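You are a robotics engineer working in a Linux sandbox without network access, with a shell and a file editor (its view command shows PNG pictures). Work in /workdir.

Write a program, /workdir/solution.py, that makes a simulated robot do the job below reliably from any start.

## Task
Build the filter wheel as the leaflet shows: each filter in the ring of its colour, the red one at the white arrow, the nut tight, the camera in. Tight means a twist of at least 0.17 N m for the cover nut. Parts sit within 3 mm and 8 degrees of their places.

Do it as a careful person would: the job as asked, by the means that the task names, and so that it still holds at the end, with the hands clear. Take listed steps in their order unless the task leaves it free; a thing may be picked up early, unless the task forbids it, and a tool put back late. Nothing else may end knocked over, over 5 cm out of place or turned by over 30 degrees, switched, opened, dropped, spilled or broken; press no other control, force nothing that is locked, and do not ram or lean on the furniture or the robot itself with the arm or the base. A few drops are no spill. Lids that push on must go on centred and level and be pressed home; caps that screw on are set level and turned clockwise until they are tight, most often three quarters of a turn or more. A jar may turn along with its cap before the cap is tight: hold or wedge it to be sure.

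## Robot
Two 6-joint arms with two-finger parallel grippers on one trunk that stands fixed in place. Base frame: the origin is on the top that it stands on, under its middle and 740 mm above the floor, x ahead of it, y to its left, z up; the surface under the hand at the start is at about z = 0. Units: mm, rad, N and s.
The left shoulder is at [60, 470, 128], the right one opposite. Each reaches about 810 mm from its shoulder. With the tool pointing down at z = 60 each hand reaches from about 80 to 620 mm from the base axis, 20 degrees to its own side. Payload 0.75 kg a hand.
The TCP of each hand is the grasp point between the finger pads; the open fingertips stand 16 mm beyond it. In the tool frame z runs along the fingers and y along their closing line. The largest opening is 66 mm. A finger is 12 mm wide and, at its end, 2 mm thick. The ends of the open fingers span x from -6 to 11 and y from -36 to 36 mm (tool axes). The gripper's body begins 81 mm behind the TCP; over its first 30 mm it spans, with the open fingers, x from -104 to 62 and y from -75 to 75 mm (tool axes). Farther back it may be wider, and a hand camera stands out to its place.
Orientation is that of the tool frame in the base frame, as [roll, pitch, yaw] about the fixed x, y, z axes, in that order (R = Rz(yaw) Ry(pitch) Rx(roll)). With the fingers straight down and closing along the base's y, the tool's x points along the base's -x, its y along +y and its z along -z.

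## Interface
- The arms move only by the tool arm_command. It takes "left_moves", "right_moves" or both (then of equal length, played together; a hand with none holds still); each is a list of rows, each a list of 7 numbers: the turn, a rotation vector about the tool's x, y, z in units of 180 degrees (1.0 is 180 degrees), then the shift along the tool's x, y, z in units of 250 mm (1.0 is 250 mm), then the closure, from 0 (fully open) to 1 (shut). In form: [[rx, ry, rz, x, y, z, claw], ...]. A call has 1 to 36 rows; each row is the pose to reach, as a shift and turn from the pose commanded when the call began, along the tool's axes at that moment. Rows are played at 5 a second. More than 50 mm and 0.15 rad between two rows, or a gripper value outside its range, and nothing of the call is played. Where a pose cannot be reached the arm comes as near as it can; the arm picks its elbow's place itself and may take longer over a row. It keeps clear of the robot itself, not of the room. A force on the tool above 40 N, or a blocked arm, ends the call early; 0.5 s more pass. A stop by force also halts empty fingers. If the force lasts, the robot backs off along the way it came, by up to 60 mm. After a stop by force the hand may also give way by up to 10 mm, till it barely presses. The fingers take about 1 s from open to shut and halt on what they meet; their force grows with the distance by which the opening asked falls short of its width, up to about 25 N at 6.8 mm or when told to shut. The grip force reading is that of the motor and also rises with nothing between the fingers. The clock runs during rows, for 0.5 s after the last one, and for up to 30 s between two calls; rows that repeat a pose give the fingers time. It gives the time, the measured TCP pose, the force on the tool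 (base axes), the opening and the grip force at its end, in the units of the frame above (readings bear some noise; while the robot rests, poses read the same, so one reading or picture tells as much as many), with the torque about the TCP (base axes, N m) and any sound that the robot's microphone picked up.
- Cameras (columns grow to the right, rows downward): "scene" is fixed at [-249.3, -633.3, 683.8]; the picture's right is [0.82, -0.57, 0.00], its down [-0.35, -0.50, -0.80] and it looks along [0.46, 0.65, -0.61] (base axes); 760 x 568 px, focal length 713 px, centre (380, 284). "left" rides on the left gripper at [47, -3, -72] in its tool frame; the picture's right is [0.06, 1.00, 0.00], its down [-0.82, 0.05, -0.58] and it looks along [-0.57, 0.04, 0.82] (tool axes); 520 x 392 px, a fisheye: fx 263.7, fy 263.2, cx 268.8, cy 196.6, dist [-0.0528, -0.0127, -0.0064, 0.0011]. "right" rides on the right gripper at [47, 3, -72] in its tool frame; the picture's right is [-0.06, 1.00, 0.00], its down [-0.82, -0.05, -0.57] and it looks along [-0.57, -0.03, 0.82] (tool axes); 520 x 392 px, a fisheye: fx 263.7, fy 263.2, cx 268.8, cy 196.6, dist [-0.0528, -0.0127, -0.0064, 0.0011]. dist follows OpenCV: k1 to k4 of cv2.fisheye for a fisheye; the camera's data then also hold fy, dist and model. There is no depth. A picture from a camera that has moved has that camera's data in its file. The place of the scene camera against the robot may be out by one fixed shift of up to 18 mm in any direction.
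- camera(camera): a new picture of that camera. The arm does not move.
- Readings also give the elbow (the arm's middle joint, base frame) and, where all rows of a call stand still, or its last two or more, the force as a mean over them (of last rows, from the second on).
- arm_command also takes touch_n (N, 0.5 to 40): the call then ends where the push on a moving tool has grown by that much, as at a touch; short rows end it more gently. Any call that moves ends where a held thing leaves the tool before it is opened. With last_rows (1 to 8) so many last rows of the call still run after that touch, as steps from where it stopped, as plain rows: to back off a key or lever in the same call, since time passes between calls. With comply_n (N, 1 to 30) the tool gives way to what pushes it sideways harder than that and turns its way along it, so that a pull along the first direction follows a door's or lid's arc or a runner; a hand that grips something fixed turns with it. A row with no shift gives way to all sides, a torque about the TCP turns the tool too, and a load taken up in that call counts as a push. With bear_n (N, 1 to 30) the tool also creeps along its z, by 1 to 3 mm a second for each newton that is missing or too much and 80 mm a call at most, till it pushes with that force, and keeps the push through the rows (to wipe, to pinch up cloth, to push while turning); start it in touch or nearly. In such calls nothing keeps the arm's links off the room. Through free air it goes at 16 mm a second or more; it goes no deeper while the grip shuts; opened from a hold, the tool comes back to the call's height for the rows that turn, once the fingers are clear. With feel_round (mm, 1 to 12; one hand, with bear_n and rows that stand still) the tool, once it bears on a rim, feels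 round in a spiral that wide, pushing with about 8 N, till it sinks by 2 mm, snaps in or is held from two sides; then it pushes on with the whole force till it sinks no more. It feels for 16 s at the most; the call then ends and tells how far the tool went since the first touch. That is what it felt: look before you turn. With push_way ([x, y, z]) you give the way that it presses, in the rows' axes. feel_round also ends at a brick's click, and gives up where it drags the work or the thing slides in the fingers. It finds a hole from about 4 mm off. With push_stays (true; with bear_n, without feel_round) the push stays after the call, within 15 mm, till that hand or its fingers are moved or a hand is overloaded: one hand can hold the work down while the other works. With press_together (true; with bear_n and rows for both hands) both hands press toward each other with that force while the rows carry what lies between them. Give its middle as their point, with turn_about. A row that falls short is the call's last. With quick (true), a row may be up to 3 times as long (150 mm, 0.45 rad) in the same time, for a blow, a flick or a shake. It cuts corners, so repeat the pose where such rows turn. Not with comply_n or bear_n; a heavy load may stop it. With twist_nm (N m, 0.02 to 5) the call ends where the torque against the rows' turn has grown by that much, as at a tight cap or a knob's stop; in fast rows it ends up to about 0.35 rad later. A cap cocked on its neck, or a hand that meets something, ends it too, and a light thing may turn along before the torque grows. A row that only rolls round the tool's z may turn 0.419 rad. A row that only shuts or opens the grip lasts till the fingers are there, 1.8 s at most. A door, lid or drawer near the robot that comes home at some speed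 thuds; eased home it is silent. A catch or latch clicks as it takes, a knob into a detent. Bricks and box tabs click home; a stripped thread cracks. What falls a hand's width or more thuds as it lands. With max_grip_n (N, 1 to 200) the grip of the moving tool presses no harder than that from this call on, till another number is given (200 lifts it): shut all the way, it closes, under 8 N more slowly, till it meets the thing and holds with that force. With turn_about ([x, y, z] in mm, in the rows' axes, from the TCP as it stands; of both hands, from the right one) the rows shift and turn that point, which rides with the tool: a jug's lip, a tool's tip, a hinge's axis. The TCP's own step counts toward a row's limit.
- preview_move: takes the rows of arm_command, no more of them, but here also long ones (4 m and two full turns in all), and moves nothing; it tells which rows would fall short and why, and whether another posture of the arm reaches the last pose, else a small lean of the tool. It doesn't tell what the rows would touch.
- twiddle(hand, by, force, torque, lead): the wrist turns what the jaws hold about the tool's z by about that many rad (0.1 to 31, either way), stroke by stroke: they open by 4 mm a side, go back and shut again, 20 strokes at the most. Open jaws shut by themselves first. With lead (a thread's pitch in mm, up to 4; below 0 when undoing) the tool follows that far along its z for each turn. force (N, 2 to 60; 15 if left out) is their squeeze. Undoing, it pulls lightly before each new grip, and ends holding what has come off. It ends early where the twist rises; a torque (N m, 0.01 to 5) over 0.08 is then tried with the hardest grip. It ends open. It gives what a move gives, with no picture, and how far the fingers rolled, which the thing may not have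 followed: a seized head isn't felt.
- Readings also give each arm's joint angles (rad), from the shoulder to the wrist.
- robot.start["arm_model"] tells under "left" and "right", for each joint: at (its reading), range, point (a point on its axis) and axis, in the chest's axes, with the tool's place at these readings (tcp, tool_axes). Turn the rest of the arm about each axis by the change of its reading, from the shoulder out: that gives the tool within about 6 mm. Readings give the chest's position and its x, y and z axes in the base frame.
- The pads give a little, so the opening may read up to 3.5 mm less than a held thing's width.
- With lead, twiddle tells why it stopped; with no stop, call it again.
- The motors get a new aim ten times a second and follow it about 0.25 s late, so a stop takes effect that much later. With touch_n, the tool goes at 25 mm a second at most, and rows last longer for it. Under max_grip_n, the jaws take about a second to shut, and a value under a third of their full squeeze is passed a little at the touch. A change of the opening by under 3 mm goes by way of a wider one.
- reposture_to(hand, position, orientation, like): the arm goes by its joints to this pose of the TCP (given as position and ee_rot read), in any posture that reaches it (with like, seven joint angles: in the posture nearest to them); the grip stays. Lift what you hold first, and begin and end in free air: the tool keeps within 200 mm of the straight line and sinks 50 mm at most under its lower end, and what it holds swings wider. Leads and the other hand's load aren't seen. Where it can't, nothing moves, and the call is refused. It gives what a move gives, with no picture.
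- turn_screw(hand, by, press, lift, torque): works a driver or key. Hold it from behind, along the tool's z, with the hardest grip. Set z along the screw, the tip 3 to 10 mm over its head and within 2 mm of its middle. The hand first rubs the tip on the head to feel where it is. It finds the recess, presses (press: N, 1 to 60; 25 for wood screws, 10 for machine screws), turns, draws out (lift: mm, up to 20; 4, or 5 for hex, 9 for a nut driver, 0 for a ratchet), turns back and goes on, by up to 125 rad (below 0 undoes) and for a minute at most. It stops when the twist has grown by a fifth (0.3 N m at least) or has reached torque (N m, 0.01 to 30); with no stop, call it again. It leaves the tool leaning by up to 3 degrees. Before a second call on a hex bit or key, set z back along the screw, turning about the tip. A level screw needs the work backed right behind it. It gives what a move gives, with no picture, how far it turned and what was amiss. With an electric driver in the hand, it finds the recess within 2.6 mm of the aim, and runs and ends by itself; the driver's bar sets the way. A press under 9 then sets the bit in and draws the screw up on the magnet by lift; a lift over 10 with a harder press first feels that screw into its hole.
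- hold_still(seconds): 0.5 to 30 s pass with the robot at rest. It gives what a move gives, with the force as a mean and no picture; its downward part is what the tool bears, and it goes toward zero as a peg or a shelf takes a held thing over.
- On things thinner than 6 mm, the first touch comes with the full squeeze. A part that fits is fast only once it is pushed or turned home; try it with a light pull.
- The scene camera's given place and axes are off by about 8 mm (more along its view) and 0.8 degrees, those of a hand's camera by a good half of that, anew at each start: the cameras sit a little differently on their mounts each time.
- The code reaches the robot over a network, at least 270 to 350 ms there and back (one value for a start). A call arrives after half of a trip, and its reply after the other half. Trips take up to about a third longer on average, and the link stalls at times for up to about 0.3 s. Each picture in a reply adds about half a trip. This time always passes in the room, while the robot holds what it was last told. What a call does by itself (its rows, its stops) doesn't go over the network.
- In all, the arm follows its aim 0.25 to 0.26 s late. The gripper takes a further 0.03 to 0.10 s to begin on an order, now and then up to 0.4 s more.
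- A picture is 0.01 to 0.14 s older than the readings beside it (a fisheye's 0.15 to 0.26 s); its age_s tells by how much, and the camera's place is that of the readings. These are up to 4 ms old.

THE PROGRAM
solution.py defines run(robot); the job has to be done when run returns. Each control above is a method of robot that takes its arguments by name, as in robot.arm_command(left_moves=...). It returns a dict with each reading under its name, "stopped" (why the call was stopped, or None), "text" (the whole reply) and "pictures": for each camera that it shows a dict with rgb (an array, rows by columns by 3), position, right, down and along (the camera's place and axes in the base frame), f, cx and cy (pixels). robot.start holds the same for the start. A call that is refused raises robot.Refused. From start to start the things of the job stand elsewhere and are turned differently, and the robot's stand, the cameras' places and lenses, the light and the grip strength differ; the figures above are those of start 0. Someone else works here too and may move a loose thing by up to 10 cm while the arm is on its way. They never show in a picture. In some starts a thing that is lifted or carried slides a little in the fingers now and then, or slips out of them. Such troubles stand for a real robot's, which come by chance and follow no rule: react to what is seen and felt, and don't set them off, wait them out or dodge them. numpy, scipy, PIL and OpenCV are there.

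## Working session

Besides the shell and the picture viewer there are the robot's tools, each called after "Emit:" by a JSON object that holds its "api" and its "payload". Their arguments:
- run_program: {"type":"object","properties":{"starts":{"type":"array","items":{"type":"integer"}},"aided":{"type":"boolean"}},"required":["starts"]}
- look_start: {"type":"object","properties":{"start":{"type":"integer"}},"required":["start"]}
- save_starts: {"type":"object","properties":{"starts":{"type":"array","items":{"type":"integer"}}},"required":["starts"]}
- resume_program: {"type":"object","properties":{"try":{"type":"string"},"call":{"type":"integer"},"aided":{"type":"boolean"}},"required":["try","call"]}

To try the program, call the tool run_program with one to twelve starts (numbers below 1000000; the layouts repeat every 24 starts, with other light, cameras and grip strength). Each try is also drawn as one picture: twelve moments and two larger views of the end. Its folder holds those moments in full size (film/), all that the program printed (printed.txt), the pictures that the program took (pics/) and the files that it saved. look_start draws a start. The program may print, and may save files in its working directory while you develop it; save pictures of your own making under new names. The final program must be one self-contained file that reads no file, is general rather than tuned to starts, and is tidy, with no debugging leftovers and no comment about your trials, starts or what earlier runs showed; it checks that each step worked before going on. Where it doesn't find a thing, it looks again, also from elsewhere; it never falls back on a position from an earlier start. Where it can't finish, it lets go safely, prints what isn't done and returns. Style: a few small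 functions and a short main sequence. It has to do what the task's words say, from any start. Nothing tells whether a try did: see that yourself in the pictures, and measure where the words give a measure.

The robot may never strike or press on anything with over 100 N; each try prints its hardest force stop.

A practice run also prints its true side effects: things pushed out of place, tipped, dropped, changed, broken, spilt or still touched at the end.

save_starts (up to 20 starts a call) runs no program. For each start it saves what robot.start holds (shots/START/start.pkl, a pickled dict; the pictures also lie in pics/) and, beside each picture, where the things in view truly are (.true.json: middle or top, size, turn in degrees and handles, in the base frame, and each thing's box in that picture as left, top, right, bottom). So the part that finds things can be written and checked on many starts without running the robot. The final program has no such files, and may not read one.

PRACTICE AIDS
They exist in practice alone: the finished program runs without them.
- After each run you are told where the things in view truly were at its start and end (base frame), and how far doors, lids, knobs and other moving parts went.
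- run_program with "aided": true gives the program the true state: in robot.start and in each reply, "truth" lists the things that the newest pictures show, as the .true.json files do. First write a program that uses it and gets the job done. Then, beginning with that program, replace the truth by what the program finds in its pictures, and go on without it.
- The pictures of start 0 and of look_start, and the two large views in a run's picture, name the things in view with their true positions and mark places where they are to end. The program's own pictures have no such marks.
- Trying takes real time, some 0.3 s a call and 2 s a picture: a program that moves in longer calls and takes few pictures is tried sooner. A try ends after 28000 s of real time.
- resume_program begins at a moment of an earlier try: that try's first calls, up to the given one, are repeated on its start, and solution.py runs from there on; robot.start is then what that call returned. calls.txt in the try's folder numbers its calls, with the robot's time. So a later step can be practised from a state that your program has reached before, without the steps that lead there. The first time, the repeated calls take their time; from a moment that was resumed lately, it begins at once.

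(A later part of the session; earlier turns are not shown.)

```bash
cd /workdir && grep -v "    down\|in hand\|  refit\|lead \|  housing\|review.*True" runs/016_start13/log.txt | cut -c1-230 | sed -n '1,140p'
```

```text
  73  156 ===== disc 1
  77  192 find disc [286.9 224.2  10.2] 0.78 err [ 2.9 -0.1  0.7] tilt 0.6/0 | 0.87 err [ 2.5 -0.5  1.5] tilt 0.3/0 | 0.06 err [107.4 -20.3   1.5] tilt 1.6/0 | 0.05 err [ -14.9 -105.9   -2.2] tilt 1.6/0 |
  77  192 cost 2.0 lean 0.0
  79  199 hover 0.76 0.84 err [ 2.6 -0.2  1.2] tilt 0.4/0
  88  212 at grip [-0.4  0.2 -1.  -0.2 -0.   0.1]
  97  225 over seat [ 0.1  0.3 54.   0.4  0.2 -0.1] ([266.0, 61.0, 82.0], -90.0, 1, [70.0, 93.0]) ([265.0, 60.0, 39.0], -90.0, 0, [9.0, 68.0])
 123  261 ===== purple 1
 127  270 find purple [312.5 402.6  15. ] 0.81 err [ 5.6 -0.9 -0.9] tilt 1.3/0 | 0.80 err [ 5.7 -0.8 -2.3] tilt 2.6/0 |
 127  270 cost 11.5 lean 0.0
 129  274 hover 0.55 0.04 err [71.6 18.1 -0.9] tilt 1.2/0
 129  274 TROUBLE the purple part is no longer where it was
 131  277 ===== purple 2
 135  283 find purple [312.2 404.5  15.7] 0.80 err [ 5.8 -1.3  0.2] tilt 1.1/0 | 0.90 err [ 5.7 -1.5  0.4] tilt 0.6/0 |
 139  291 find purple [246.4 384.8  15.8] 0.74 err [5.6 0.1 0.2] tilt 1.5/0 | 0.75 err [ 5.6  0.2 -1.6] tilt 1.4/0 |
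 139  291 cost 11.5 lean 0.0
 141  296 hover 0.76 0.83 err [ 5.5 -0.1  0.1] tilt 2.0/0
 144  302 at grip [ 0.4 -0.1 -0.8 -0.1 -0.2  0.2]
 159  322 over seat [ 0.5 -0.5  8.1  0.   0.   0. ] ([253.0, 99.0, 34.0], 35.0, 1, [27.0, 40.0]) ([266.0, 60.0, 28.0], -90.0, 0, [17.0, 38.0])
 170  339 ===== blue 1
 174  347 find blue [256.4 333.7  18.8] 0.81 err [4.6 0.3 0.1] tilt 1.1/0 | 0.85 err [ 4.8  0.5 -1.1] tilt 1.4/0 |
 174  347 cost 9.3 lean 0.0
 176  352 hover 0.80 0.87 err [4.4 0.2 0.3] tilt 1.2/0
 181  361 at grip [-0.5  0.1 -0.1  0.3  0.3  0.1]
 195  379 over seat [-0.2 -0.   6.7  0.  -0.1 -0.1] ([299.0, 85.0, 32.0], -63.0, 1, [25.0, 38.0]) ([266.0, 60.0, 28.0], -90.0, 0, [17.0, 38.0])
 207  398 ===== green 1
 211  407 find green [322.5 336.3  15.7] 0.81 err [ 4.9 -0.9  0.6] tilt 2.0/0 | 0.81 err [ 4.7 -1.   0.6] tilt 2.6/0 |
 211  407 cost 6.9 lean 0.0
 213  411 hover 0.78 0.83 err [ 4.7 -1.   0.9] tilt 2.2/0
 218  420 at grip [ 0.1 -0.4  0.3 -0.   0.3 -0.2]
 233  440 over seat [-0.3  0.1  8.9  0.4  0.4 -0.3] ([299.0, 36.0, 35.0], -145.0, 2, [28.0, 42.0]) ([266.0, 60.0, 28.0], -90.0, 0, [17.0, 38.0])
 245  458 ===== yellow 1
 249  468 find yellow [ 11.2 285.6   7.6] 0.68 err [ 3.8  4.4 -0.3] tilt 1.7/0 | 0.81 err [2.4 4.7 4.6] tilt 1.7/0 |
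 249  468 cost 5.5 lean 8.6
 251  473 hover 0.66 0.80 err [3.6 4.5 0.3] tilt 0.9/0
 255  480 at grip [ 0.1 -0.2 -0.4  0.   0.  -0.2]
 267  497 over seat [-0.3 -0.3  7.8  0.4  0.1 -0. ] ([252.0, 20.0, 33.0], -142.0, 1, [27.0, 40.0]) ([266.0, 60.0, 28.0], -90.0, 0, [17.0, 38.0])
 277  513 ===== red 1
 281  522 find red [201.9 422.   10.3] 0.66 err [4.6 0.9 2.1] tilt 32.4/31 | 0.84 err [5.  0.8 2.9] tilt 29.2/31 |
 281  522 cost 17.3 lean 25.8
 283  527 hover 0.68 0.78 err [4.5 0.9 2.3] tilt 29.6/31
 288  536 at grip [ 0.5 -0.2  0.2  0.2  0.1 -0.2]
 299  551 over seat [-0.2  0.2  6.6  0.3 -0.5  0.2] ([224.0, 59.0, 31.0], -101.0, 2, [24.0, 38.0]) ([266.0, 60.0, 28.0], -90.0, 0, [17.0, 38.0])
 309  568 ===== cover 1
 318  591 find cover [ 217.7 -143.3   16.3] 0.83 err [-3.3 -9.7  0.1] tilt 0.3/0 | 0.86 err [-3.2 -9.9 -0. ] tilt 0.4/0 | 0.21 err [ 38.1 107.1  -5.2] tilt 0.6/0 |
 318  591 cost 2.5 lean 8.6
 320  598 hover 0.79 0.83 err [-3.5 -9.8  0.2] tilt 0.2/0
 324  606 at grip [-0.2 -0.2 -0.2 -0.   0.1 -0.3]
 338  626 over seat [-0.1  0.7 47.8 -0.3 -0.2 -0.2] ([274.0, 61.0, 88.0], -90.0, 1, [71.0, 105.0]) ([265.0, 60.0, 39.0], -90.0, 0, [9.0, 68.0])
 362  659 ===== nut 1
 366  667 find nut [ 230.7 -250.3   13.8] 0.82 err [-3.5 -0.8  0.4] tilt 1.2/0 | 0.77 err [-2.8 -1.4 -2.3] tilt 1.3/0 | 0.42 err [ 124.7 -112.6    2.4] tilt 95.6/0 | 0.41 err [  80.8 -117.2   -0.4] tilt 108.3/0 |
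 366  667 cost 5.6 lean 0.0
 368  671 hover 0.85 0.85 err [-3.6 -0.8  0.2] tilt 1.7/0
 378  686 at grip [-0.  -0.6 -1.2 -0.3 -0.4  0.1]
 391  705 over seat [ 0.3 -0.  14.8 -0.5  0.1 -0.3] ([266.0, 60.0, 78.0], 62.0, 0, [71.0, 86.0]) ([275.0, 61.0, 41.0], -90.0, 0, [25.0, 56.0])
 397  716   turned 1.6 twist -0.07 [-2.3 -5.9  0.2] 5.4 None
 398  720   turned 2.8 twist -0.10 [1.5 3.1 7.9] 5.2 None
 402  727 regrip 0.65 [-0.   0.5 -4.7  0.5 -0.2 -0. ] ([265.0, 60.0, 69.0], -121.0, 0, [61.0, 76.0]) ([265.0, 60.0, 39.0], -90.0, 0, [9.0, 68.0])
 411  743   turned -0.7 twist -0.06 [1.5 3.4 1.9] 5.4 None
 412  748   turned 1.3 twist -0.07 [-2.4 -6.3  0. ] 4.9 None
 413  752   turned 2.8 twist -0.07 [-1.5 -3.2  0.1] 4.6 None
 417  760 regrip 0.66 [ 1.4  2.  -3.  -0.  -0.3 -0. ] ([264.0, 56.0, 68.0], -79.0, 0, [61.0, 76.0]) ([263.0, 56.0, 39.0], -91.0, 0, [9.0, 68.0])
 426  775   turned -0.7 twist -0.08 [ 0.8 -0.9  5.2] 5.5 None
 427  780   turned 1.3 twist -0.07 [-1.3 -1.9  1.4] 5.0 None
 428  785   turned 2.8 twist -0.09 [ 0.4  0.7 -0.4] 5.2 None
 432  792 regrip 0.65 [-0.2  1.2  3.9 -0.1 -0.4 -0. ] ([264.0, 57.0, 67.0], -41.0, 0, [60.0, 75.0]) ([264.0, 57.0, 39.0], -91.0, 0, [9.0, 68.0])
 441  808   turned -0.7 twist -0.07 [2.4 3.5 2.3] 4.3 None
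 442  813   turned 1.3 twist -0.08 [-1.2 -1.3 -0.4] 4.3 None
 443  818   turned 2.9 twist -0.10 [-2.3 -5.4  0.2] 4.1 None
 447  825 regrip 0.72 [ 0.2  1.2  2.2 -0.3 -0.6 -0. ] ([264.0, 57.0, 66.0], 0.0, 0, [59.0, 74.0]) ([264.0, 57.0, 39.0], -91.0, 0, [9.0, 68.0])
 456  841   turned -0.7 twist -0.10 [-0.1  0.3  0.5] 3.4 None
 457  846   turned 1.3 twist -0.10 [ 0.8  3.4 -0.2] 3.3 None
 458  850   turned 2.8 twist -0.06 [0.2 0.3 0.4] 3.0 None
 462  858 regrip 0.67 [ 1.6  1.1  0.2 -0.9 -0.8 -0. ] ([264.0, 54.0, 65.0], 41.0, 0, [58.0, 73.0]) ([263.0, 54.0, 39.0], -92.0, 0, [9.0, 68.0])
 471  874   turned -0.7 twist -0.08 [-3.3 -6.  -0.8] 2.9 None
 472  879   turned 1.2 twist -0.08 [0.4 2.7 0.3] 2.7 None
 473  883   turned 2.8 twist -0.08 [-3.2 -3.9 -1.1] 2.7 None
 477  891 regrip 0.65 [2.7 1.9 3.6 0.7 0.4 0. ] ([263.0, 53.0, 65.0], 79.0, 0, [57.0, 72.0]) ([263.0, 53.0, 39.0], -93.0, 0, [9.0, 68.0])
 483  902   turned -0.7 twist -0.09 [0.3 5.2 2. ] 1.8 None
 484  908   turned 1.3 twist -0.08 [1.6 5.2 2.7] 1.7 None
 485  912   turned 2.8 twist -0.03 [-0.4  2.6  2.1] 1.3 None
 489  919 regrip 0.58 [ 0.5 -2.  -1.  -0.6  1.   0. ] ([263.0, 53.0, 64.0], 123.0, 0, [56.0, 71.0]) ([263.0, 53.0, 39.0], -93.0, 0, [9.0, 68.0])
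 498  936   turned -0.8 twist -0.19 [-0.6 -2.6  2.5] 1.3 None
 499  940    > arm_command stopped in row 7 (right hand): the torque grew by the amount asked; the commanded pose is now the measured one
 499  940   turned -0.2 twist 0.36 [-1.5 -4.2 -1.1] 1.2 stopped in row 7 (right hand): the torque grew by the amount asked; the commanded pose is now the measured one
 500  940   tight? ([265.0, 60.0, 63.0], 8.0, 0, [56.0, 71.0]) ([265.0, 60.0, 39.0], -110.0, 0, [9.0, 68.0])
 501  942   more -0.221 twist -0.30
 502  942 ([265.0, 59.0, 63.0], 8.0, 0, [56.0, 71.0]) ([265.0, 60.0, 39.0], -110.0, 0, [9.0, 68.0])
 503  945   more -0.202 twist -0.58
 504  945 ([265.0, 60.0, 63.0], 7.0, 0, [56.0, 71.0]) ([265.0, 60.0, 39.0], -110.0, 0, [9.0, 68.0])
 505  947   more -0.170 twist -0.58
 506  947 ([265.0, 60.0, 63.0], 6.0, 0, [56.0, 71.0]) ([265.0, 60.0, 39.0], -110.0, 0, [9.0, 68.0])
 507  949   more -0.141 twist -0.55
 508  949 ([265.0, 60.0, 63.0], 4.0, 0, [56.0, 71.0]) ([265.0, 60.0, 39.0], -111.0, 0, [9.0, 68.0])
 509  952   more -0.115 twist -0.57
 510  952 ([265.0, 60.0, 63.0], 3.0, 0, [56.0, 71.0]) ([265.0, 60.0, 39.0], -111.0, 0, [9.0, 68.0])
 517  963   review nut False [-0.3 -2.3  1.2] tilt 2.5 yaw -0.0 ([265.0, 60.0, 63.0], 3.0, 0, [56.0, 71.0])
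 517  963   review cover False [ 0.6 -0.1  0.3] tilt 0.2 yaw -21.4 ([274.0, 57.0, 41.0], -111.0, 0, [25.0, 56.0])
 517  963 ===== cover 2
 521  971   review cover False [0.5 0.1 0.1] tilt 0.3 yaw -21.5 ([274.0, 57.0, 41.0], -111.0, 0, [25.0, 56.0])
 526  986 find cover [264.8  57.3  33.1] 0.66 err [-8.9  3.1  0.8] tilt 0.3/0 | 0.66 err [-9.2  3.   0.9] tilt 0.5/0 | 0.10 err [106.7 -49.8 -18.8] tilt 0.1/0 |
 526  986 cost 2.0 lean 0.0
 528  992 hover 0.66 0.69 err [-8.9  3.1  0.9] tilt 0.4/0
 535 1003 at grip [ 0.1  0.1 -1.1  0.3 -0.2  0.1]
 545 1015 over seat [ 1.2 -2.   3.6 -0.1 -0.   0. ] ([276.0, 58.0, 44.0], -90.0, 1, [27.0, 60.0]) ([266.0, 58.0, 42.0], -90.0, 1, [11.0, 72.0])
 555 1031 ===== camera 1
 560 1044 find camera [ 318.7 -280.3   32. ] 0.68 err [-3.2 -0.  -2.3] tilt 0.9/0 | 0.68 err [-3.2 -0.1 -1.3] tilt 0.5/0 |
 560 1044 cost 1.1 lean 8.6
 562 1049 hover 0.66 0.69 err [-3.2  0.  -2. ] tilt 0.7/0
 568 1060 at grip [-0.6  0.1 -0.3 -0.3 -0.   0.2]
 583 1080 over seat [ 1.4  1.2 15.   0.4  0.2  0.2] ([226.0, 64.0, 89.0], 54.0, 1, [58.0, 119.0]) ([276.0, 61.0, 41.0], -90.0, 0, [25.0, 56.0])
 600 1109 cpu 80.2
```

```bash
cd /workdir && for s in 2 8 10; do echo "#### $s"; grep "=====\|TROUBLE\|review.*False\|no clear" runs/016_start$s/log.txt | cut -c1-170 | head -42; done
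```

```text
#### 2
  73  153 ===== disc 1
 119  251 ===== purple 1
 154  309 ===== blue 1
 189  366 ===== green 1
 229  428 ===== yellow 1
 270  490 ===== red 1
 271  495 TROUBLE the left hand was stopped in row 15 (left hand): the arm was blocked (upper arm on something outside); the commanded pose is now the measured one
 273  497 ===== red 2
 274  498 TROUBLE the left hand was stopped in row 2 (left hand): the arm was blocked (upper arm on something outside); the commanded pose is now the measured one
 276  500 ===== red 3
 277  502 TROUBLE the left hand was stopped in row 2 (left hand): the arm was blocked (upper arm on something outside); the commanded pose is now the measured one
 279  504 ===== red 4
 320  567 ===== cover 1
 375  657 ===== nut 1
 431  776 TROUBLE the nut part is nowhere to be seen
 433  780 ===== nut 2
 477  858 ===== nut 3
 600 1118   review cover False [ 1.2  2.4 -0.1] tilt 0.3 yaw -3.6 ([276.0, -38.0, 41.0], -93.0, 0, [25.0, 56.0])
 600 1118 ===== cover 2
 604 1126   review cover False [1.3 2.3 0.3] tilt 0.2 yaw -3.5 ([276.0, -38.0, 41.0], -93.0, 0, [25.0, 56.0])
 640 1180   review cover False [0.3 2.  0. ] tilt 0.2 yaw -0.5 ([275.0, -38.0, 41.0], -90.0, 0, [25.0, 56.0])
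 640 1180 ===== cover 3
 644 1188   review cover False [0.3 2.  0.3] tilt 0.1 yaw -0.5 ([275.0, -38.0, 41.0], -90.0, 0, [25.0, 56.0])
 680 1243 ===== camera 1
 718 1304   review camera False [ 0.6 -0.5 -2.9] tilt 0.6 yaw 0.0 ([224.0, -40.0, 74.0], 127.0, 0, [44.0, 104.0])
 718 1304 ===== camera 2
 755 1376 no clear way
 760 1387 no clear way
 831 1542 no clear way
 835 1550 no clear way
 840 1560 no clear way
 856 1603 TROUBLE the camera part is nowhere to be seen
 858 1606 ===== camera 3
 879 1644 no clear way
 883 1656 no clear way
 888 1666 no clear way
 969 1832 no clear way
 973 1844 no clear way
 978 1853 no clear way
 994 1888 TROUBLE the camera part is nowhere to be seen
 996 1891 ===== camera 4
1121 2162 TROUBLE the camera part is nowhere to be seen
#### 8
  73  156 ===== disc 1
 129  268 ===== purple 1
 169  331 ===== blue 1
 201  389 ===== green 1
 232  441 ===== yellow 1
 262  494 ===== red 1
 302  558 ===== cover 1
 356  656 ===== nut 1
 414  784 TROUBLE the nut part is nowhere to be seen
 416  787 ===== nut 2
 599 1157   review cover False [-1.9 -3.9  0.8] tilt 0.2 yaw -22.4 ([272.0, 52.0, 41.0], -112.0, 0, [25.0, 56.0])
 599 1157 ===== cover 2
 603 1165   review cover False [-1.8 -3.6  0.5] tilt 0.3 yaw -22.5 ([272.0, 52.0, 41.0], -112.0, 0, [25.0, 56.0])
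 641 1230   review nut False [-0.2 -4.9 -0.5] tilt 3.0 yaw 0.0 ([264.0, 60.0, 63.0], -100.0, 0, [56.0, 71.0])
 641 1230   review cover False [-0.5  2.3  0.8] tilt 4.2 yaw -10.4 ([273.0, 58.0, 41.0], -106.0, 0, [25.0, 56.0])
 641 1230 ===== cover 3
 646 1245   review nut False [-0.7 -4.  -1.3] tilt 3.2 yaw 0.0 ([264.0, 60.0, 63.0], -100.0, 0, [56.0, 71.0])
 646 1245   review cover False [-0.6  1.7  1.8] tilt 3.1 yaw -10.4 ([273.0, 58.0, 41.0], -106.0, 0, [25.0, 56.0])
 680 1304   review nut False [-0.3 -4.7 -0.2] tilt 5.8 yaw 0.0 ([265.0, 57.0, 63.0], -99.0, 0, [56.0, 71.0])
 680 1304   review cover False [ 1.1 -0.1  0.8] tilt 4.9 yaw -9.0 ([275.0, 55.0, 41.0], -105.0, 0, [25.0, 56.0])
 680 1304 ===== cover 4
 685 1319   review nut False [-0.7 -5.4 -0.8] tilt 2.0 yaw 0.0 ([265.0, 57.0, 63.0], -99.0, 0, [56.0, 71.0])
 685 1319   review cover False [1.2 0.2 1.7] tilt 3.4 yaw -8.4 ([275.0, 55.0, 41.0], -105.0, 0, [25.0, 56.0])
 715 1373   review nut False [-0.1 -3.8 -0. ] tilt 1.5 yaw 0.0 ([266.0, 58.0, 63.0], -98.0, 0, [56.0, 71.0])
 715 1373   review cover False [1.5 0.5 0.6] tilt 3.1 yaw -10.5 ([275.0, 57.0, 41.0], -104.0, 0, [25.0, 56.0])
 715 1373 ===== cover 5
 720 1388   review cover False [ 1.1 -0.8  0.9] tilt 0.2 yaw -14.6 ([275.0, 57.0, 41.0], -104.0, 0, [25.0, 56.0])
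 754 1448   review nut False [ 0.9 -4.5 -0.3] tilt 6.1 yaw 0.0 ([265.0, 60.0, 63.0], -98.0, 0, [56.0, 71.0])
 754 1448   review cover False [0.3 3.  0.7] tilt 4.1 yaw -9.0 ([274.0, 59.0, 41.0], -104.0, 0, [25.0, 56.0])
 754 1448 ===== cover 6
 759 1463   review nut False [-0.  -4.6 -1.2] tilt 3.4 yaw 0.0 ([265.0, 60.0, 63.0], -98.0, 0, [56.0, 71.0])
 759 1463   review cover False [0.2 3.1 1.5] tilt 3.3 yaw -8.4 ([274.0, 59.0, 41.0], -104.0, 0, [25.0, 56.0])
 790 1518   review cover False [-1.2  0.   0.9] tilt 0.7 yaw -13.6 ([273.0, 57.0, 41.0], -104.0, 0, [25.0, 56.0])
#### 10
  73  155 ===== disc 1
 110  250 ===== purple 1
 144  306 ===== blue 1
 204  395 ===== green 1
 262  485 ===== yellow 1
 335  615 ===== red 1
 397  710   review red False [ 0.6 -1.5  1.7] tilt 7.2 yaw -0.0 ([223.0, 9.0, 27.0], -160.0, 13, [17.0, 37.0])
 397  710 ===== red 2
 461  831 ===== cover 1
 520  926 ===== nut 1
 659 1219   review nut False [-13.4  10.    3. ] tilt 1.8 yaw 0.0 ([273.0, 0.0, 63.0], 77.0, 0, [56.0, 71.0])
 659 1219   review cover False [ 8.6 -9.8  0.1] tilt 0.5 yaw -3.4 ([279.0, -7.0, 41.0], -143.0, 0, [25.0, 56.0])
 659 1219 ===== cover 2
 663 1227   review red False [ 0.1 -0.4 -0.2] tilt 0.4 yaw -0.0 ([247.0, 34.0, 25.0], 146.0, 0, [19.0, 32.0])
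 663 1227   review yellow False [ 0.2 -0.4 -0.3] tilt 0.8 yaw 0.0 ([232.0, -14.0, 25.0], 145.0, 0, [19.0, 32.0])
 663 1227   review green False [-0.1 -0.5 -0.3] tilt 0.4 yaw -0.0 ([272.0, -42.0, 25.0], 68.0, 0, [19.0, 32.0])
 663 1227   review blue False [-0.1 -0.6 -0.1] tilt 0.4 yaw -0.0 ([312.0, -13.0, 25.0], 115.0, 0, [19.0, 32.0])
 663 1227   review purple False [ 0.5 -0.2 -0.5] tilt 0.9 yaw -0.0 ([296.0, 34.0, 25.0], -158.0, 0, [19.0, 32.0])
 663 1227   review disc False [-0.  -0.6 -0.4] tilt 0.1 yaw -0.6 ([272.0, 0.0, 28.0], -143.0, 0, [17.0, 38.0])
 719 1314 ===== disc 2
 747 1381 no clear way
 753 1394 no clear way
 759 1409 no clear way
 764 1418 no clear way
 796 1488 no clear way
 801 1500 no clear way
 806 1510 no clear way
 810 1520 no clear way
 815 1530 no clear way
 838 1579 no clear way
 842 1588 no clear way
 848 1602 no clear way
 854 1617 no clear way
 859 1626 no clear way
 893 1702 no clear way
 898 1712 no clear way
 903 1724 no clear way
 908 1734 TROUBLE the disc part is nowhere to be seen
 910 1738 ===== disc 3
 910 1738 no clear way
 932 1784 no clear way
 936 1793 no clear way
```

```bash
cd /workdir && cat build.sh && wc -l src/*.py dbg.py && cat src/10_head.py src/20_view.py src/30_shapes.py
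```

```text
#!/bin/bash
# usage: build.sh [extra files]
cd /workdir; cat src/[1-8]*.py "$@" > solution.py; python3 -m py_compile solution.py && wc -l solution.py
   82 src/10_head.py
  174 src/20_view.py
  105 src/30_shapes.py
  159 src/40_arm.py
   82 src/50_find.py
  136 src/60_plan.py
  130 src/70_look.py
  182 src/80_work.py
   45 dbg.py
 1095 total
"""Builds the filter wheel: disc, five filters, cover, nut, camera. Lengths in mm, angles in rad."""
import functools
import itertools

import cv2
import numpy as np
from scipy.ndimage import binary_closing, binary_fill_holes, binary_opening, map_coordinates, maximum_filter
from scipy.optimize import least_squares
from scipy.spatial.transform import Rotation

X, Y, Z = np.eye(3)
DOWN = np.diag([-1.0, 1.0, -1.0])


class Trouble(Exception):
    """A step did not work."""


# ---------------------------------------------------------------- geometry

def turn(vector):
    return cv2.Rodrigues(np.asarray(vector, float))[0]


def turn_vector(matrix):
    return Rotation.from_matrix(matrix[:3, :3]).as_rotvec()


def frame(position=(0, 0, 0), axes=np.eye(3)):
    pose = np.eye(4)
    pose[:3, :3], pose[:3, 3] = axes, position
    return pose


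def inverse(pose):
    return frame(-pose[:3, :3].T @ pose[:3, 3], pose[:3, :3].T)


def carry(pose, points):
    return np.asarray(points, float) @ pose[:3, :3].T + pose[:3, 3]


def nudge(pose, change):
    """The pose shifted by change[:3] and turned about its origin by change[3:], in base axes."""
    return frame(pose[:3, 3] + change[:3], turn(change[3:]) @ pose[:3, :3])


def gap(pose, other):
    """The change that takes other to pose."""
    return np.r_[pose[:3, 3] - other[:3, 3], turn_vector(pose[:3, :3] @ other[:3, :3].T)]


def shifted(pose, shift):
    return frame(pose[:3, 3] + shift, pose[:3, :3])


def unit(vector):
    return vector / (np.linalg.norm(vector, axis=-1, keepdims=True) + 1e-12)


def wrap(angle):
    return (angle + np.pi) % (2 * np.pi) - np.pi


def heading(vector):
    return np.arctan2(vector[1], vector[0])


def tilt(pose):
    return np.arccos(np.clip(pose[2, 2], -1, 1))


def swing(source, target):
    """The shortest turn from one direction to another."""
    axis = np.cross(source, target)
    return turn(unit(axis) * np.arctan2(np.linalg.norm(axis), source @ target))


def levelled(pose):
    return frame(pose[:3, 3], swing(pose[:3, 2], Z) @ pose[:3, :3])


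# ---------------------------------------------------------------- pictures

# A colour is (log red/green, log green/blue); a contrast adds log brightness and is inside less outside.
WOOD = np.array([0.19, 0.37])
COLOURS = {"red": (0.93, 0.28), "yellow": (0.19, 1.9), "green": (-0.68, 0.62), "blue": (-0.33, -0.5),
           "purple": (0.37, -0.55), "orange": (0.68, 1.0), "brass": (0.25, 1.05)}
DARKER, LIGHTER = np.array([0, 0, -1.0]), np.array([0, 0, 1.0])
GREY_ON_WOOD, BLACK_ON_WOOD = np.r_[-WOOD, 0], np.r_[-WOOD, -0.3]


def contrast(colour, behind=(0, 0)):
    return np.r_[np.subtract(COLOURS[colour], behind), 0]


def sample(image, pixels):
    rows = [pixels[..., 1], pixels[..., 0]]
    if image.ndim == 2:
        return map_coordinates(image, rows, order=1)
    return np.stack([map_coordinates(image[..., k], rows, order=1) for k in range(image.shape[2])], -1)


class View:
    """A fisheye picture with the camera's pose and its colours balanced on the wood."""

    def __init__(self, picture, pose):
        self.pose, self.lens = pose, picture["dist"]
        self.focal = np.array([picture["f"], picture["fy"]])
        self.centre = np.array([picture["cx"], picture["cy"]])
        self.rgb = picture["rgb"].astype(np.float32)
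        red, green, blue = np.moveaxis(np.log(cv2.GaussianBlur(self.rgb, (0, 0), 0.7) + 6), -1, 0)
        self.tone = np.dstack([red - green, green - blue, np.maximum(np.maximum(red, green), blue)])
        wood = (abs(self.tone[..., 0] - 0.25) < 0.23) & (abs(self.tone[..., 1] - 0.47) < 0.28) & (self.tone[..., 2] > 4.1)
        self.tone -= (np.median(self.tone[wood], 0) - np.r_[WOOD, 0]) if wood.mean() > 0.03 else np.array([0, 0, 5])
        rows, columns = np.indices(red.shape)
        self.clear = np.hypot(columns - red.shape[1] / 2, rows - red.shape[0] / 2) < red.shape[1] / 2 - 8
        self.clear[:3] = self.clear[-3:] = False

    def bend(self, angle):
        return 1 + sum(k * angle ** (2 * n + 2) for n, k in enumerate(self.lens))

    def project(self, points):
        local = carry(inverse(self.pose), points)
        side = np.hypot(local[..., 0], local[..., 1]) + 1e-9
        angle = np.minimum(np.arctan2(side, local[..., 2]), 1.4)
        return local[..., :2] * (angle * self.bend(angle) / side)[..., None] * self.focal + self.centre

    def rays(self, pixels):
        flat = (np.asarray(pixels, float) - self.centre) / self.focal
        angle = side = np.linalg.norm(flat, axis=-1, keepdims=True) + 1e-9
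        for _ in range(8):
            angle = side / self.bend(np.minimum(angle, 1.3))
        return np.concatenate([flat * np.sin(angle) / side, np.cos(angle)], -1) @ self.pose[:3, :3].T

    def at_height(self, pixels, height):
        rays = self.rays(pixels)
        return self.pose[:3, 3] + rays * (height - self.pose[2, 3]) / np.minimum(rays[..., 2:], -1e-3)

    def hide(self, points, margin=5):
        """Leaves out the part of the picture that the hull of these points covers."""
        mask = np.zeros(self.clear.shape, np.uint8)
        hull = cv2.convexHull(np.int32(self.project(points).round()))
        cv2.fillConvexPoly(mask, hull, 1)
        cv2.polylines(mask, [hull], True, 1, 2 * margin + 1)
        self.clear &= mask == 0

    def shows(self, pixels):
        return sample(self.clear.astype(np.float32), pixels) > 0.9

    def share(self, colour):
        """How much each pixel looks like the colour, from 0 to 1."""
        if colour == "not wood":
            return np.clip(np.linalg.norm(self.tone[..., :2] - 1.2 * WOOD, axis=-1) / 0.1 - 2.2, 0, 1) * self.clear
        origin = WOOD if colour in ("yellow", "orange", "brass") else np.zeros(2)
        way = np.array(COLOURS[colour]) - origin
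        chroma = self.tone[..., :2] - origin
        along, across = chroma @ way / (way @ way), abs(chroma @ [way[1], -way[0]]) / (way @ way)
        return (np.clip(along / 0.2 - 1.6, 0, 1) * np.clip((0.5 - across / (abs(along) + 0.1)) / 0.15, 0, 1)
                * (self.tone[..., 2] > -1.5) * self.clear).astype(np.float32)

    def from_above(self, image, places):
        """The image's values at a grid of places, weighted by how steeply these are seen."""
        steep = np.clip(unit(self.pose[:3, 3] - places)[..., 2] - 0.45, 0, 1)
        return steep * cv2.remap(image.astype(np.float32), self.project(places).astype(np.float32), None, cv2.INTER_LINEAR)


# ---------------------------------------------------------------- outlines and their fit
# An outline is rows of: point, tangent, outward direction, contrast.

def edge(points, tangents, outward, colour):
    return np.hstack([np.broadcast_to(part, points.shape) for part in (points, tangents, outward, colour)])


def circle(centre, radius, colour, middle=0.0, half=np.pi):
    count = max(4, int(half * (4 + radius / 7)))
    angles = middle + half * (2 * (np.arange(count) + 0.5) / count - 1)
    outward = np.c_[np.cos(angles), np.sin(angles), np.zeros(count)]
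    return edge(np.add(centre, radius * outward), np.cross(Z, outward), outward, colour)


def line(start, end, outward, colour, count=6):
    points = np.linspace(start, end, count + 2)[1:-1]
    return edge(points, unit(np.subtract(end, start)), outward, colour)


def facing(centre, radius, eye):
    """Middle and half width of the arc of an upright cylinder that faces the eye."""
    way = eye[:2] - centre[:2]
    return heading(way), np.arccos(min(1.0, radius / (np.linalg.norm(way) + 1e-9)))


def flanks(centre, radius, low, high, eye, colour, count=6):
    middle, half = facing(np.array(centre), radius, eye)
    ways = [turn(Z * (middle + side * half))[:, 0] for side in (1, -1)]
    return np.vstack([line(centre + radius * way + low * Z, centre + radius * way + high * Z, way, colour, count)
                      for way in ways])[:2 * count * (half > 0.5)]


def drum(radius, low, high, eye, colour):
    """The silhouette of a cylinder about the z axis."""
    middle, half = facing(np.zeros(3), radius, eye)
    parts = [flanks(np.zeros(3), radius, low, high, eye, colour, max(2, int((high - low) / 4)))]
    for height, way in ((high, 1), (low, -1)):
        face_seen = way * (eye[2] - height) > 0
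        rim = circle(height * Z, radius, colour, middle + np.pi * face_seen, np.pi - half if face_seen else half)
        rim[:, 6:9] += way * Z * (not face_seen) * 9 if half > 0.3 else 0
        parts.append(rim[:len(rim) * int(face_seen or half > 0.3)])
    return np.vstack(parts)


def find_edges(view, pose, outline, reach):
    """Looks across each outline point for its edge. Gives the points seen, their edges, normals and strengths."""
    points = carry(pose, outline[:, :3])
    pixels = view.project(points)
    keep = view.shows(pixels)
    outline, points, pixels = outline[keep], points[keep], pixels[keep]
    along = unit(view.project(points + 0.1 * outline[:, 3:6] @ pose[:3, :3].T) - pixels)
    normals = np.c_[along[:, 1], -along[:, 0]]
    outward = view.project(points + 0.1 * outline[:, 6:9] @ pose[:3, :3].T) - pixels
    normals *= np.where((normals * outward).sum(1) < 0, -1, 1)[:, None]
    steps = np.arange(-reach - 1.5, reach + 1.6, 0.5)
    across = pixels[:, None] + steps[:, None] * normals[:, None]
    tones = (sample(view.tone, across) * unit(outline[:, None, 9:])).sum(-1)
    drop, steps = (tones[:, :-4] - tones[:, 4:]) * view.shows(across[:, 2:-2]), steps[2:-2]
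    rgb = sample(view.rgb, across)
    sharp = np.linalg.norm(rgb[:, 1:-3] - rgb[:, 3:-1], axis=-1)
    best = 1 + np.argmax((np.sqrt(np.maximum(drop, 0)) * np.exp(-0.5 * (steps / reach) ** 2))[:, 1:-1], 1)
    near = abs(np.arange(len(steps)) - best[:, None]) <= 2
    peak, rows = 1 + np.argmax((sharp * near)[:, 1:-1], 1), np.arange(len(best))
    before, top, after = sharp[rows, peak - 1], sharp[rows, peak], sharp[rows, peak + 1]
    offset = steps[peak] + 0.5 * np.clip(0.5 * (after - before) / np.maximum(2 * top - before - after, 1e-3), -1, 1)
    trust = np.clip(drop[rows, best] / np.linalg.norm(outline[:, 9:], axis=1) / 0.17 - 0.4, 0, 1)
    return outline[:, :3], pixels + offset[:, None] * normals, normals, trust


class Fit:
    """The pose of an outline in some views, drawn towards a guess of the given spread (three mm, three rad)."""

    def __init__(self, views, shape, guess, spread, search=4, start=None):
        self.pose, prior = guess if start is None else start, np.diag(1 / np.square(spread))
        widest = max(3, search * views[0].focal[0] / min(np.linalg.norm(view.pose[:3, 3] - guess[:3, 3]) for view in views))
        for reach in [widest, *np.geomspace(widest, 2, 2 + int(2.5 * np.log(widest / 2))), 2]:
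            outlines = [shape(carry(inverse(self.pose), view.pose[:3, 3])) for view in views]
            found = [find_edges(view, self.pose, outline, reach) for view, outline in zip(views, outlines)]
            trust = np.concatenate([edges[3] for edges in found])
            for _ in range(2):
                poses = np.array([nudge(self.pose, change) for change in np.vstack([np.zeros(6), 1e-4 * np.eye(6)])])
                misses = np.hstack([((view.project(points @ poses[:, :3, :3].transpose(0, 2, 1) + poses[:, None, :3, 3])
                                      - edges) * normals).sum(-1) for view, (points, edges, normals, _) in zip(views, found)])
                miss, slopes = misses[0], (misses[1:] - misses[0]) / 1e-4
                weighted = slopes * trust / (1 + (miss / (0.22 * reach)) ** 2) / (0.5 * reach) ** 2
                self.certainty = weighted @ slopes.T
                pull = weighted @ miss + prior @ gap(self.pose, guess)
                self.pose = nudge(self.pose, -np.linalg.solve(self.certainty + prior, pull))
        self.score = (trust * np.exp(-miss ** 2)).sum() / max(len(trust), 0.35 * sum(map(len, outlines)))
# ---------------------------------------------------------------- the parts
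# Each part's frame has its origin in the middle of its underside. The white arrow, the red ring and the port lie along -x.

FILTERS = ("red", "yellow", "green", "blue", "purple")
RINGS = {colour: turn(Z * k * 2 * np.pi / 5) @ [-42, 0, 6] for k, colour in enumerate(FILTERS)}
PORT = np.array([-42, 0, 29.5])
ORDER = ("disc", *FILTERS[::-1], "cover", "nut", "camera")
# For each part: what it sits on, where, and how far above that it first meets its guide.
SEATS = {"disc": ("housing", 10 * Z, 51), "cover": ("housing", 17.2 * Z, 43), "nut": ("cover", 31 * Z, 12),
         "camera": ("cover", PORT - 10.7 * Z, 11), **{colour: ("disc", RINGS[colour] - 3.6 * Z, 4) for colour in FILTERS}}
FINGER = np.array([[8.5, 0, 16.5], [-2, 0, 16.5], [8.5, 2, 16.5], [-29, 7, -57], [17, 22, -26], [21, 45, -33], [-29, 45, -57]])


def finger_shape(eye):
    """The edges of the open fingers, in the tool frame."""
    parts = []
    for mirror in ([1, 1, 1], [1, -1, 1]):
        corners = np.array([[8.5, 33, 16.7], [-1.8, 32.87, 16.5], [-28.56, 40.45, -56.5], [7.9, 35.6, 16.1], [15.7, 51, -20.9]])
        near, far, root, back, shoulder = corners * mirror
        parts += [line(near, far, -Y * mirror, DARKER, 5), line(far, root, -Y * mirror, DARKER, 14),
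                  line(back, shoulder, X, DARKER, 10)]
    return np.vstack(parts)


def housing_shape(eye):
    middle, half = facing(np.zeros(3), 72, eye)
    arrow = np.array([[-73.85, 0, 17.2], [-88.6, 8.5, 17.2], [-88.6, -8.5, 17.2]])
    rim = np.vstack([circle(17 * Z, 72, BLACK_ON_WOOD, middle + np.pi, np.pi - half),
                     circle(0 * Z, 71.5, BLACK_ON_WOOD, middle, half)[:99 * (half > 0.3)]])
    return np.vstack([rim[abs(rim[:, 1]) > 16], circle([-42, 0, 10.1], 14, contrast("blue")),
                      flanks(np.zeros(3), 3.8, 15, 38, eye, LIGHTER), flanks(np.zeros(3), 3.1, 45, 57, eye, LIGHTER)]
                     + [line(arrow[k], arrow[k - 1], arrow.mean(0) - arrow[k - 2], LIGHTER, 5) for k in range(3)])


def disc_shape(eye):
    parts = [circle(6 * Z, 63, GREY_ON_WOOD), circle(21 * Z, 4.15, DARKER)]
    for colour, centre in RINGS.items():
        parts += [circle(centre, 20.3, contrast(colour)), circle(centre, 14.35, -contrast(colour, WOOD / 2))]
    return np.vstack(parts)


def cover_shape(eye):
    middle, half = facing(np.zeros(3), 72, eye)
    rim = np.vstack([circle(17.3 * Z, 72, GREY_ON_WOOD, middle + np.pi, np.pi - half),
                     circle(0 * Z, 72, GREY_ON_WOOD, middle, half)[:99 * (half > 0.3)]])
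    return np.vstack([rim[rim[:, 0] < 71], circle(31 * Z, 4.3, DARKER), circle(PORT, 19.5, LIGHTER),
                      circle(PORT, 16.25, DARKER), circle([81, 0, 17.3], 9.7, GREY_ON_WOOD, 0, 2.2),
                      circle([81, 0, 17.3], 3.3, -GREY_ON_WOOD)])


def filter_top(eye):
    """The black ring alone: a filter's body does not stand out from the ring of its colour."""
    return np.vstack([circle(12.5 * Z, 14.6, DARKER), circle(12.5 * Z, 12.27, LIGHTER)])


def filter_shape(colour):
    return lambda eye: np.vstack([drum(16.07, 4.07, 10.2, eye, contrast(colour, WOOD))] + [filter_top(eye)] * int(eye[2] > 20))


def nut_shape(eye):
    brass = contrast("brass", WOOD)
    boss = np.vstack([drum(7.5, 0, 3, eye, brass)[:99 * int(eye[2] < 4)], circle(0 * Z, 3.17, DARKER)[:99 * int(eye[2] < -20)]])
    return np.vstack([drum(12.44, 4.1, 15, eye, brass), circle(15 * Z, 3.17, DARKER) if eye[2] > 35 else boss])


def camera_shape(eye):
    cap = circle(60 * Z, 15.4, -contrast("orange")) if eye[2] > 90 else drum(15.4, 57, 60, eye, BLACK_ON_WOOD)
    nose = flanks(np.zeros(3), 15.7, 0, 11, eye, GREY_ON_WOOD, 4)[:99 * int(eye[2] < 90)]
    return np.vstack([drum(18.4, 12.1, 55.9, eye, contrast("orange", WOOD)), cap, nose])


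class Part:
    """A round part: its look, its bulk as (x, radius, height) cylinders, the (width, height) of its grip,
    the (tilt, number of headings) in which it may lie, and where it was last seen."""

    def __init__(self, name, colour, shape, bulk, grip, lies):
        self.name, self.colour, self.shape, self.bulk, self.grip, self.lies = name, colour, shape, bulk, grip, lies
        self.radius, self.height = bulk[0][1:]
        self.round = len(bulk) == 1
        self.spread = np.array([10, 10, 8] + [min(0.25, 5 / self.radius)] * 2 + [0.4])
        self.pose, self.leads, self.placed, self.seated = None, [], False, False
        self.hull = np.vstack([circle([x, 0, z], radius, DARKER)[:, :3] for x, radius, height in bulk for z in (0, height)])

    def middle(self, pose=None):
        return carry(self.pose if pose is None else pose, self.height / 2 * Z)

    def guesses(self, place):
        for angle, count in self.lies:
            height = 5 + self.height / 2 * abs(np.cos(angle)) + self.radius * np.sin(angle) * (angle > 1)
            for step in range(count):
                axes = turn(Z * step * 2 * np.pi / count) @ turn(Y * angle)
                yield frame(place + (height - place[2]) * Z - axes[:, 2] * self.height / 2, axes)


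def all_parts():
    upright_or_lying = [(0, 1), (np.pi / 2, 12)]
    parts = [Part("housing", "not wood", housing_shape, [(0, 72, 17), (0, 6, 59), (81.5, 6, 41), (-81, 10, 17)], None, [(0, 12)]),
             Part("disc", "not wood", disc_shape, [(0, 63, 6), (0, 8, 21)], (20, 9.5), [(0, 16)]),
             Part("cover", "not wood", cover_shape, [(0, 72, 17.3), (-42, 19.5, 29.5), (81, 10, 17.3)], (26, 20.5), [(0, 16)]),
             Part("nut", "brass", nut_shape, [(0, 12.5, 15)], (25, 7), upright_or_lying),
             Part("camera", "orange", camera_shape, [(0, 18.5, 60)], (37, 36), upright_or_lying)]
    parts += [Part(colour, colour, filter_shape(colour), [(0, 16, 12.5)], (32, 6.3), [(0, 1), (0.5, 6)]) for colour in FILTERS]
    return {part.name: part for part in parts}
```

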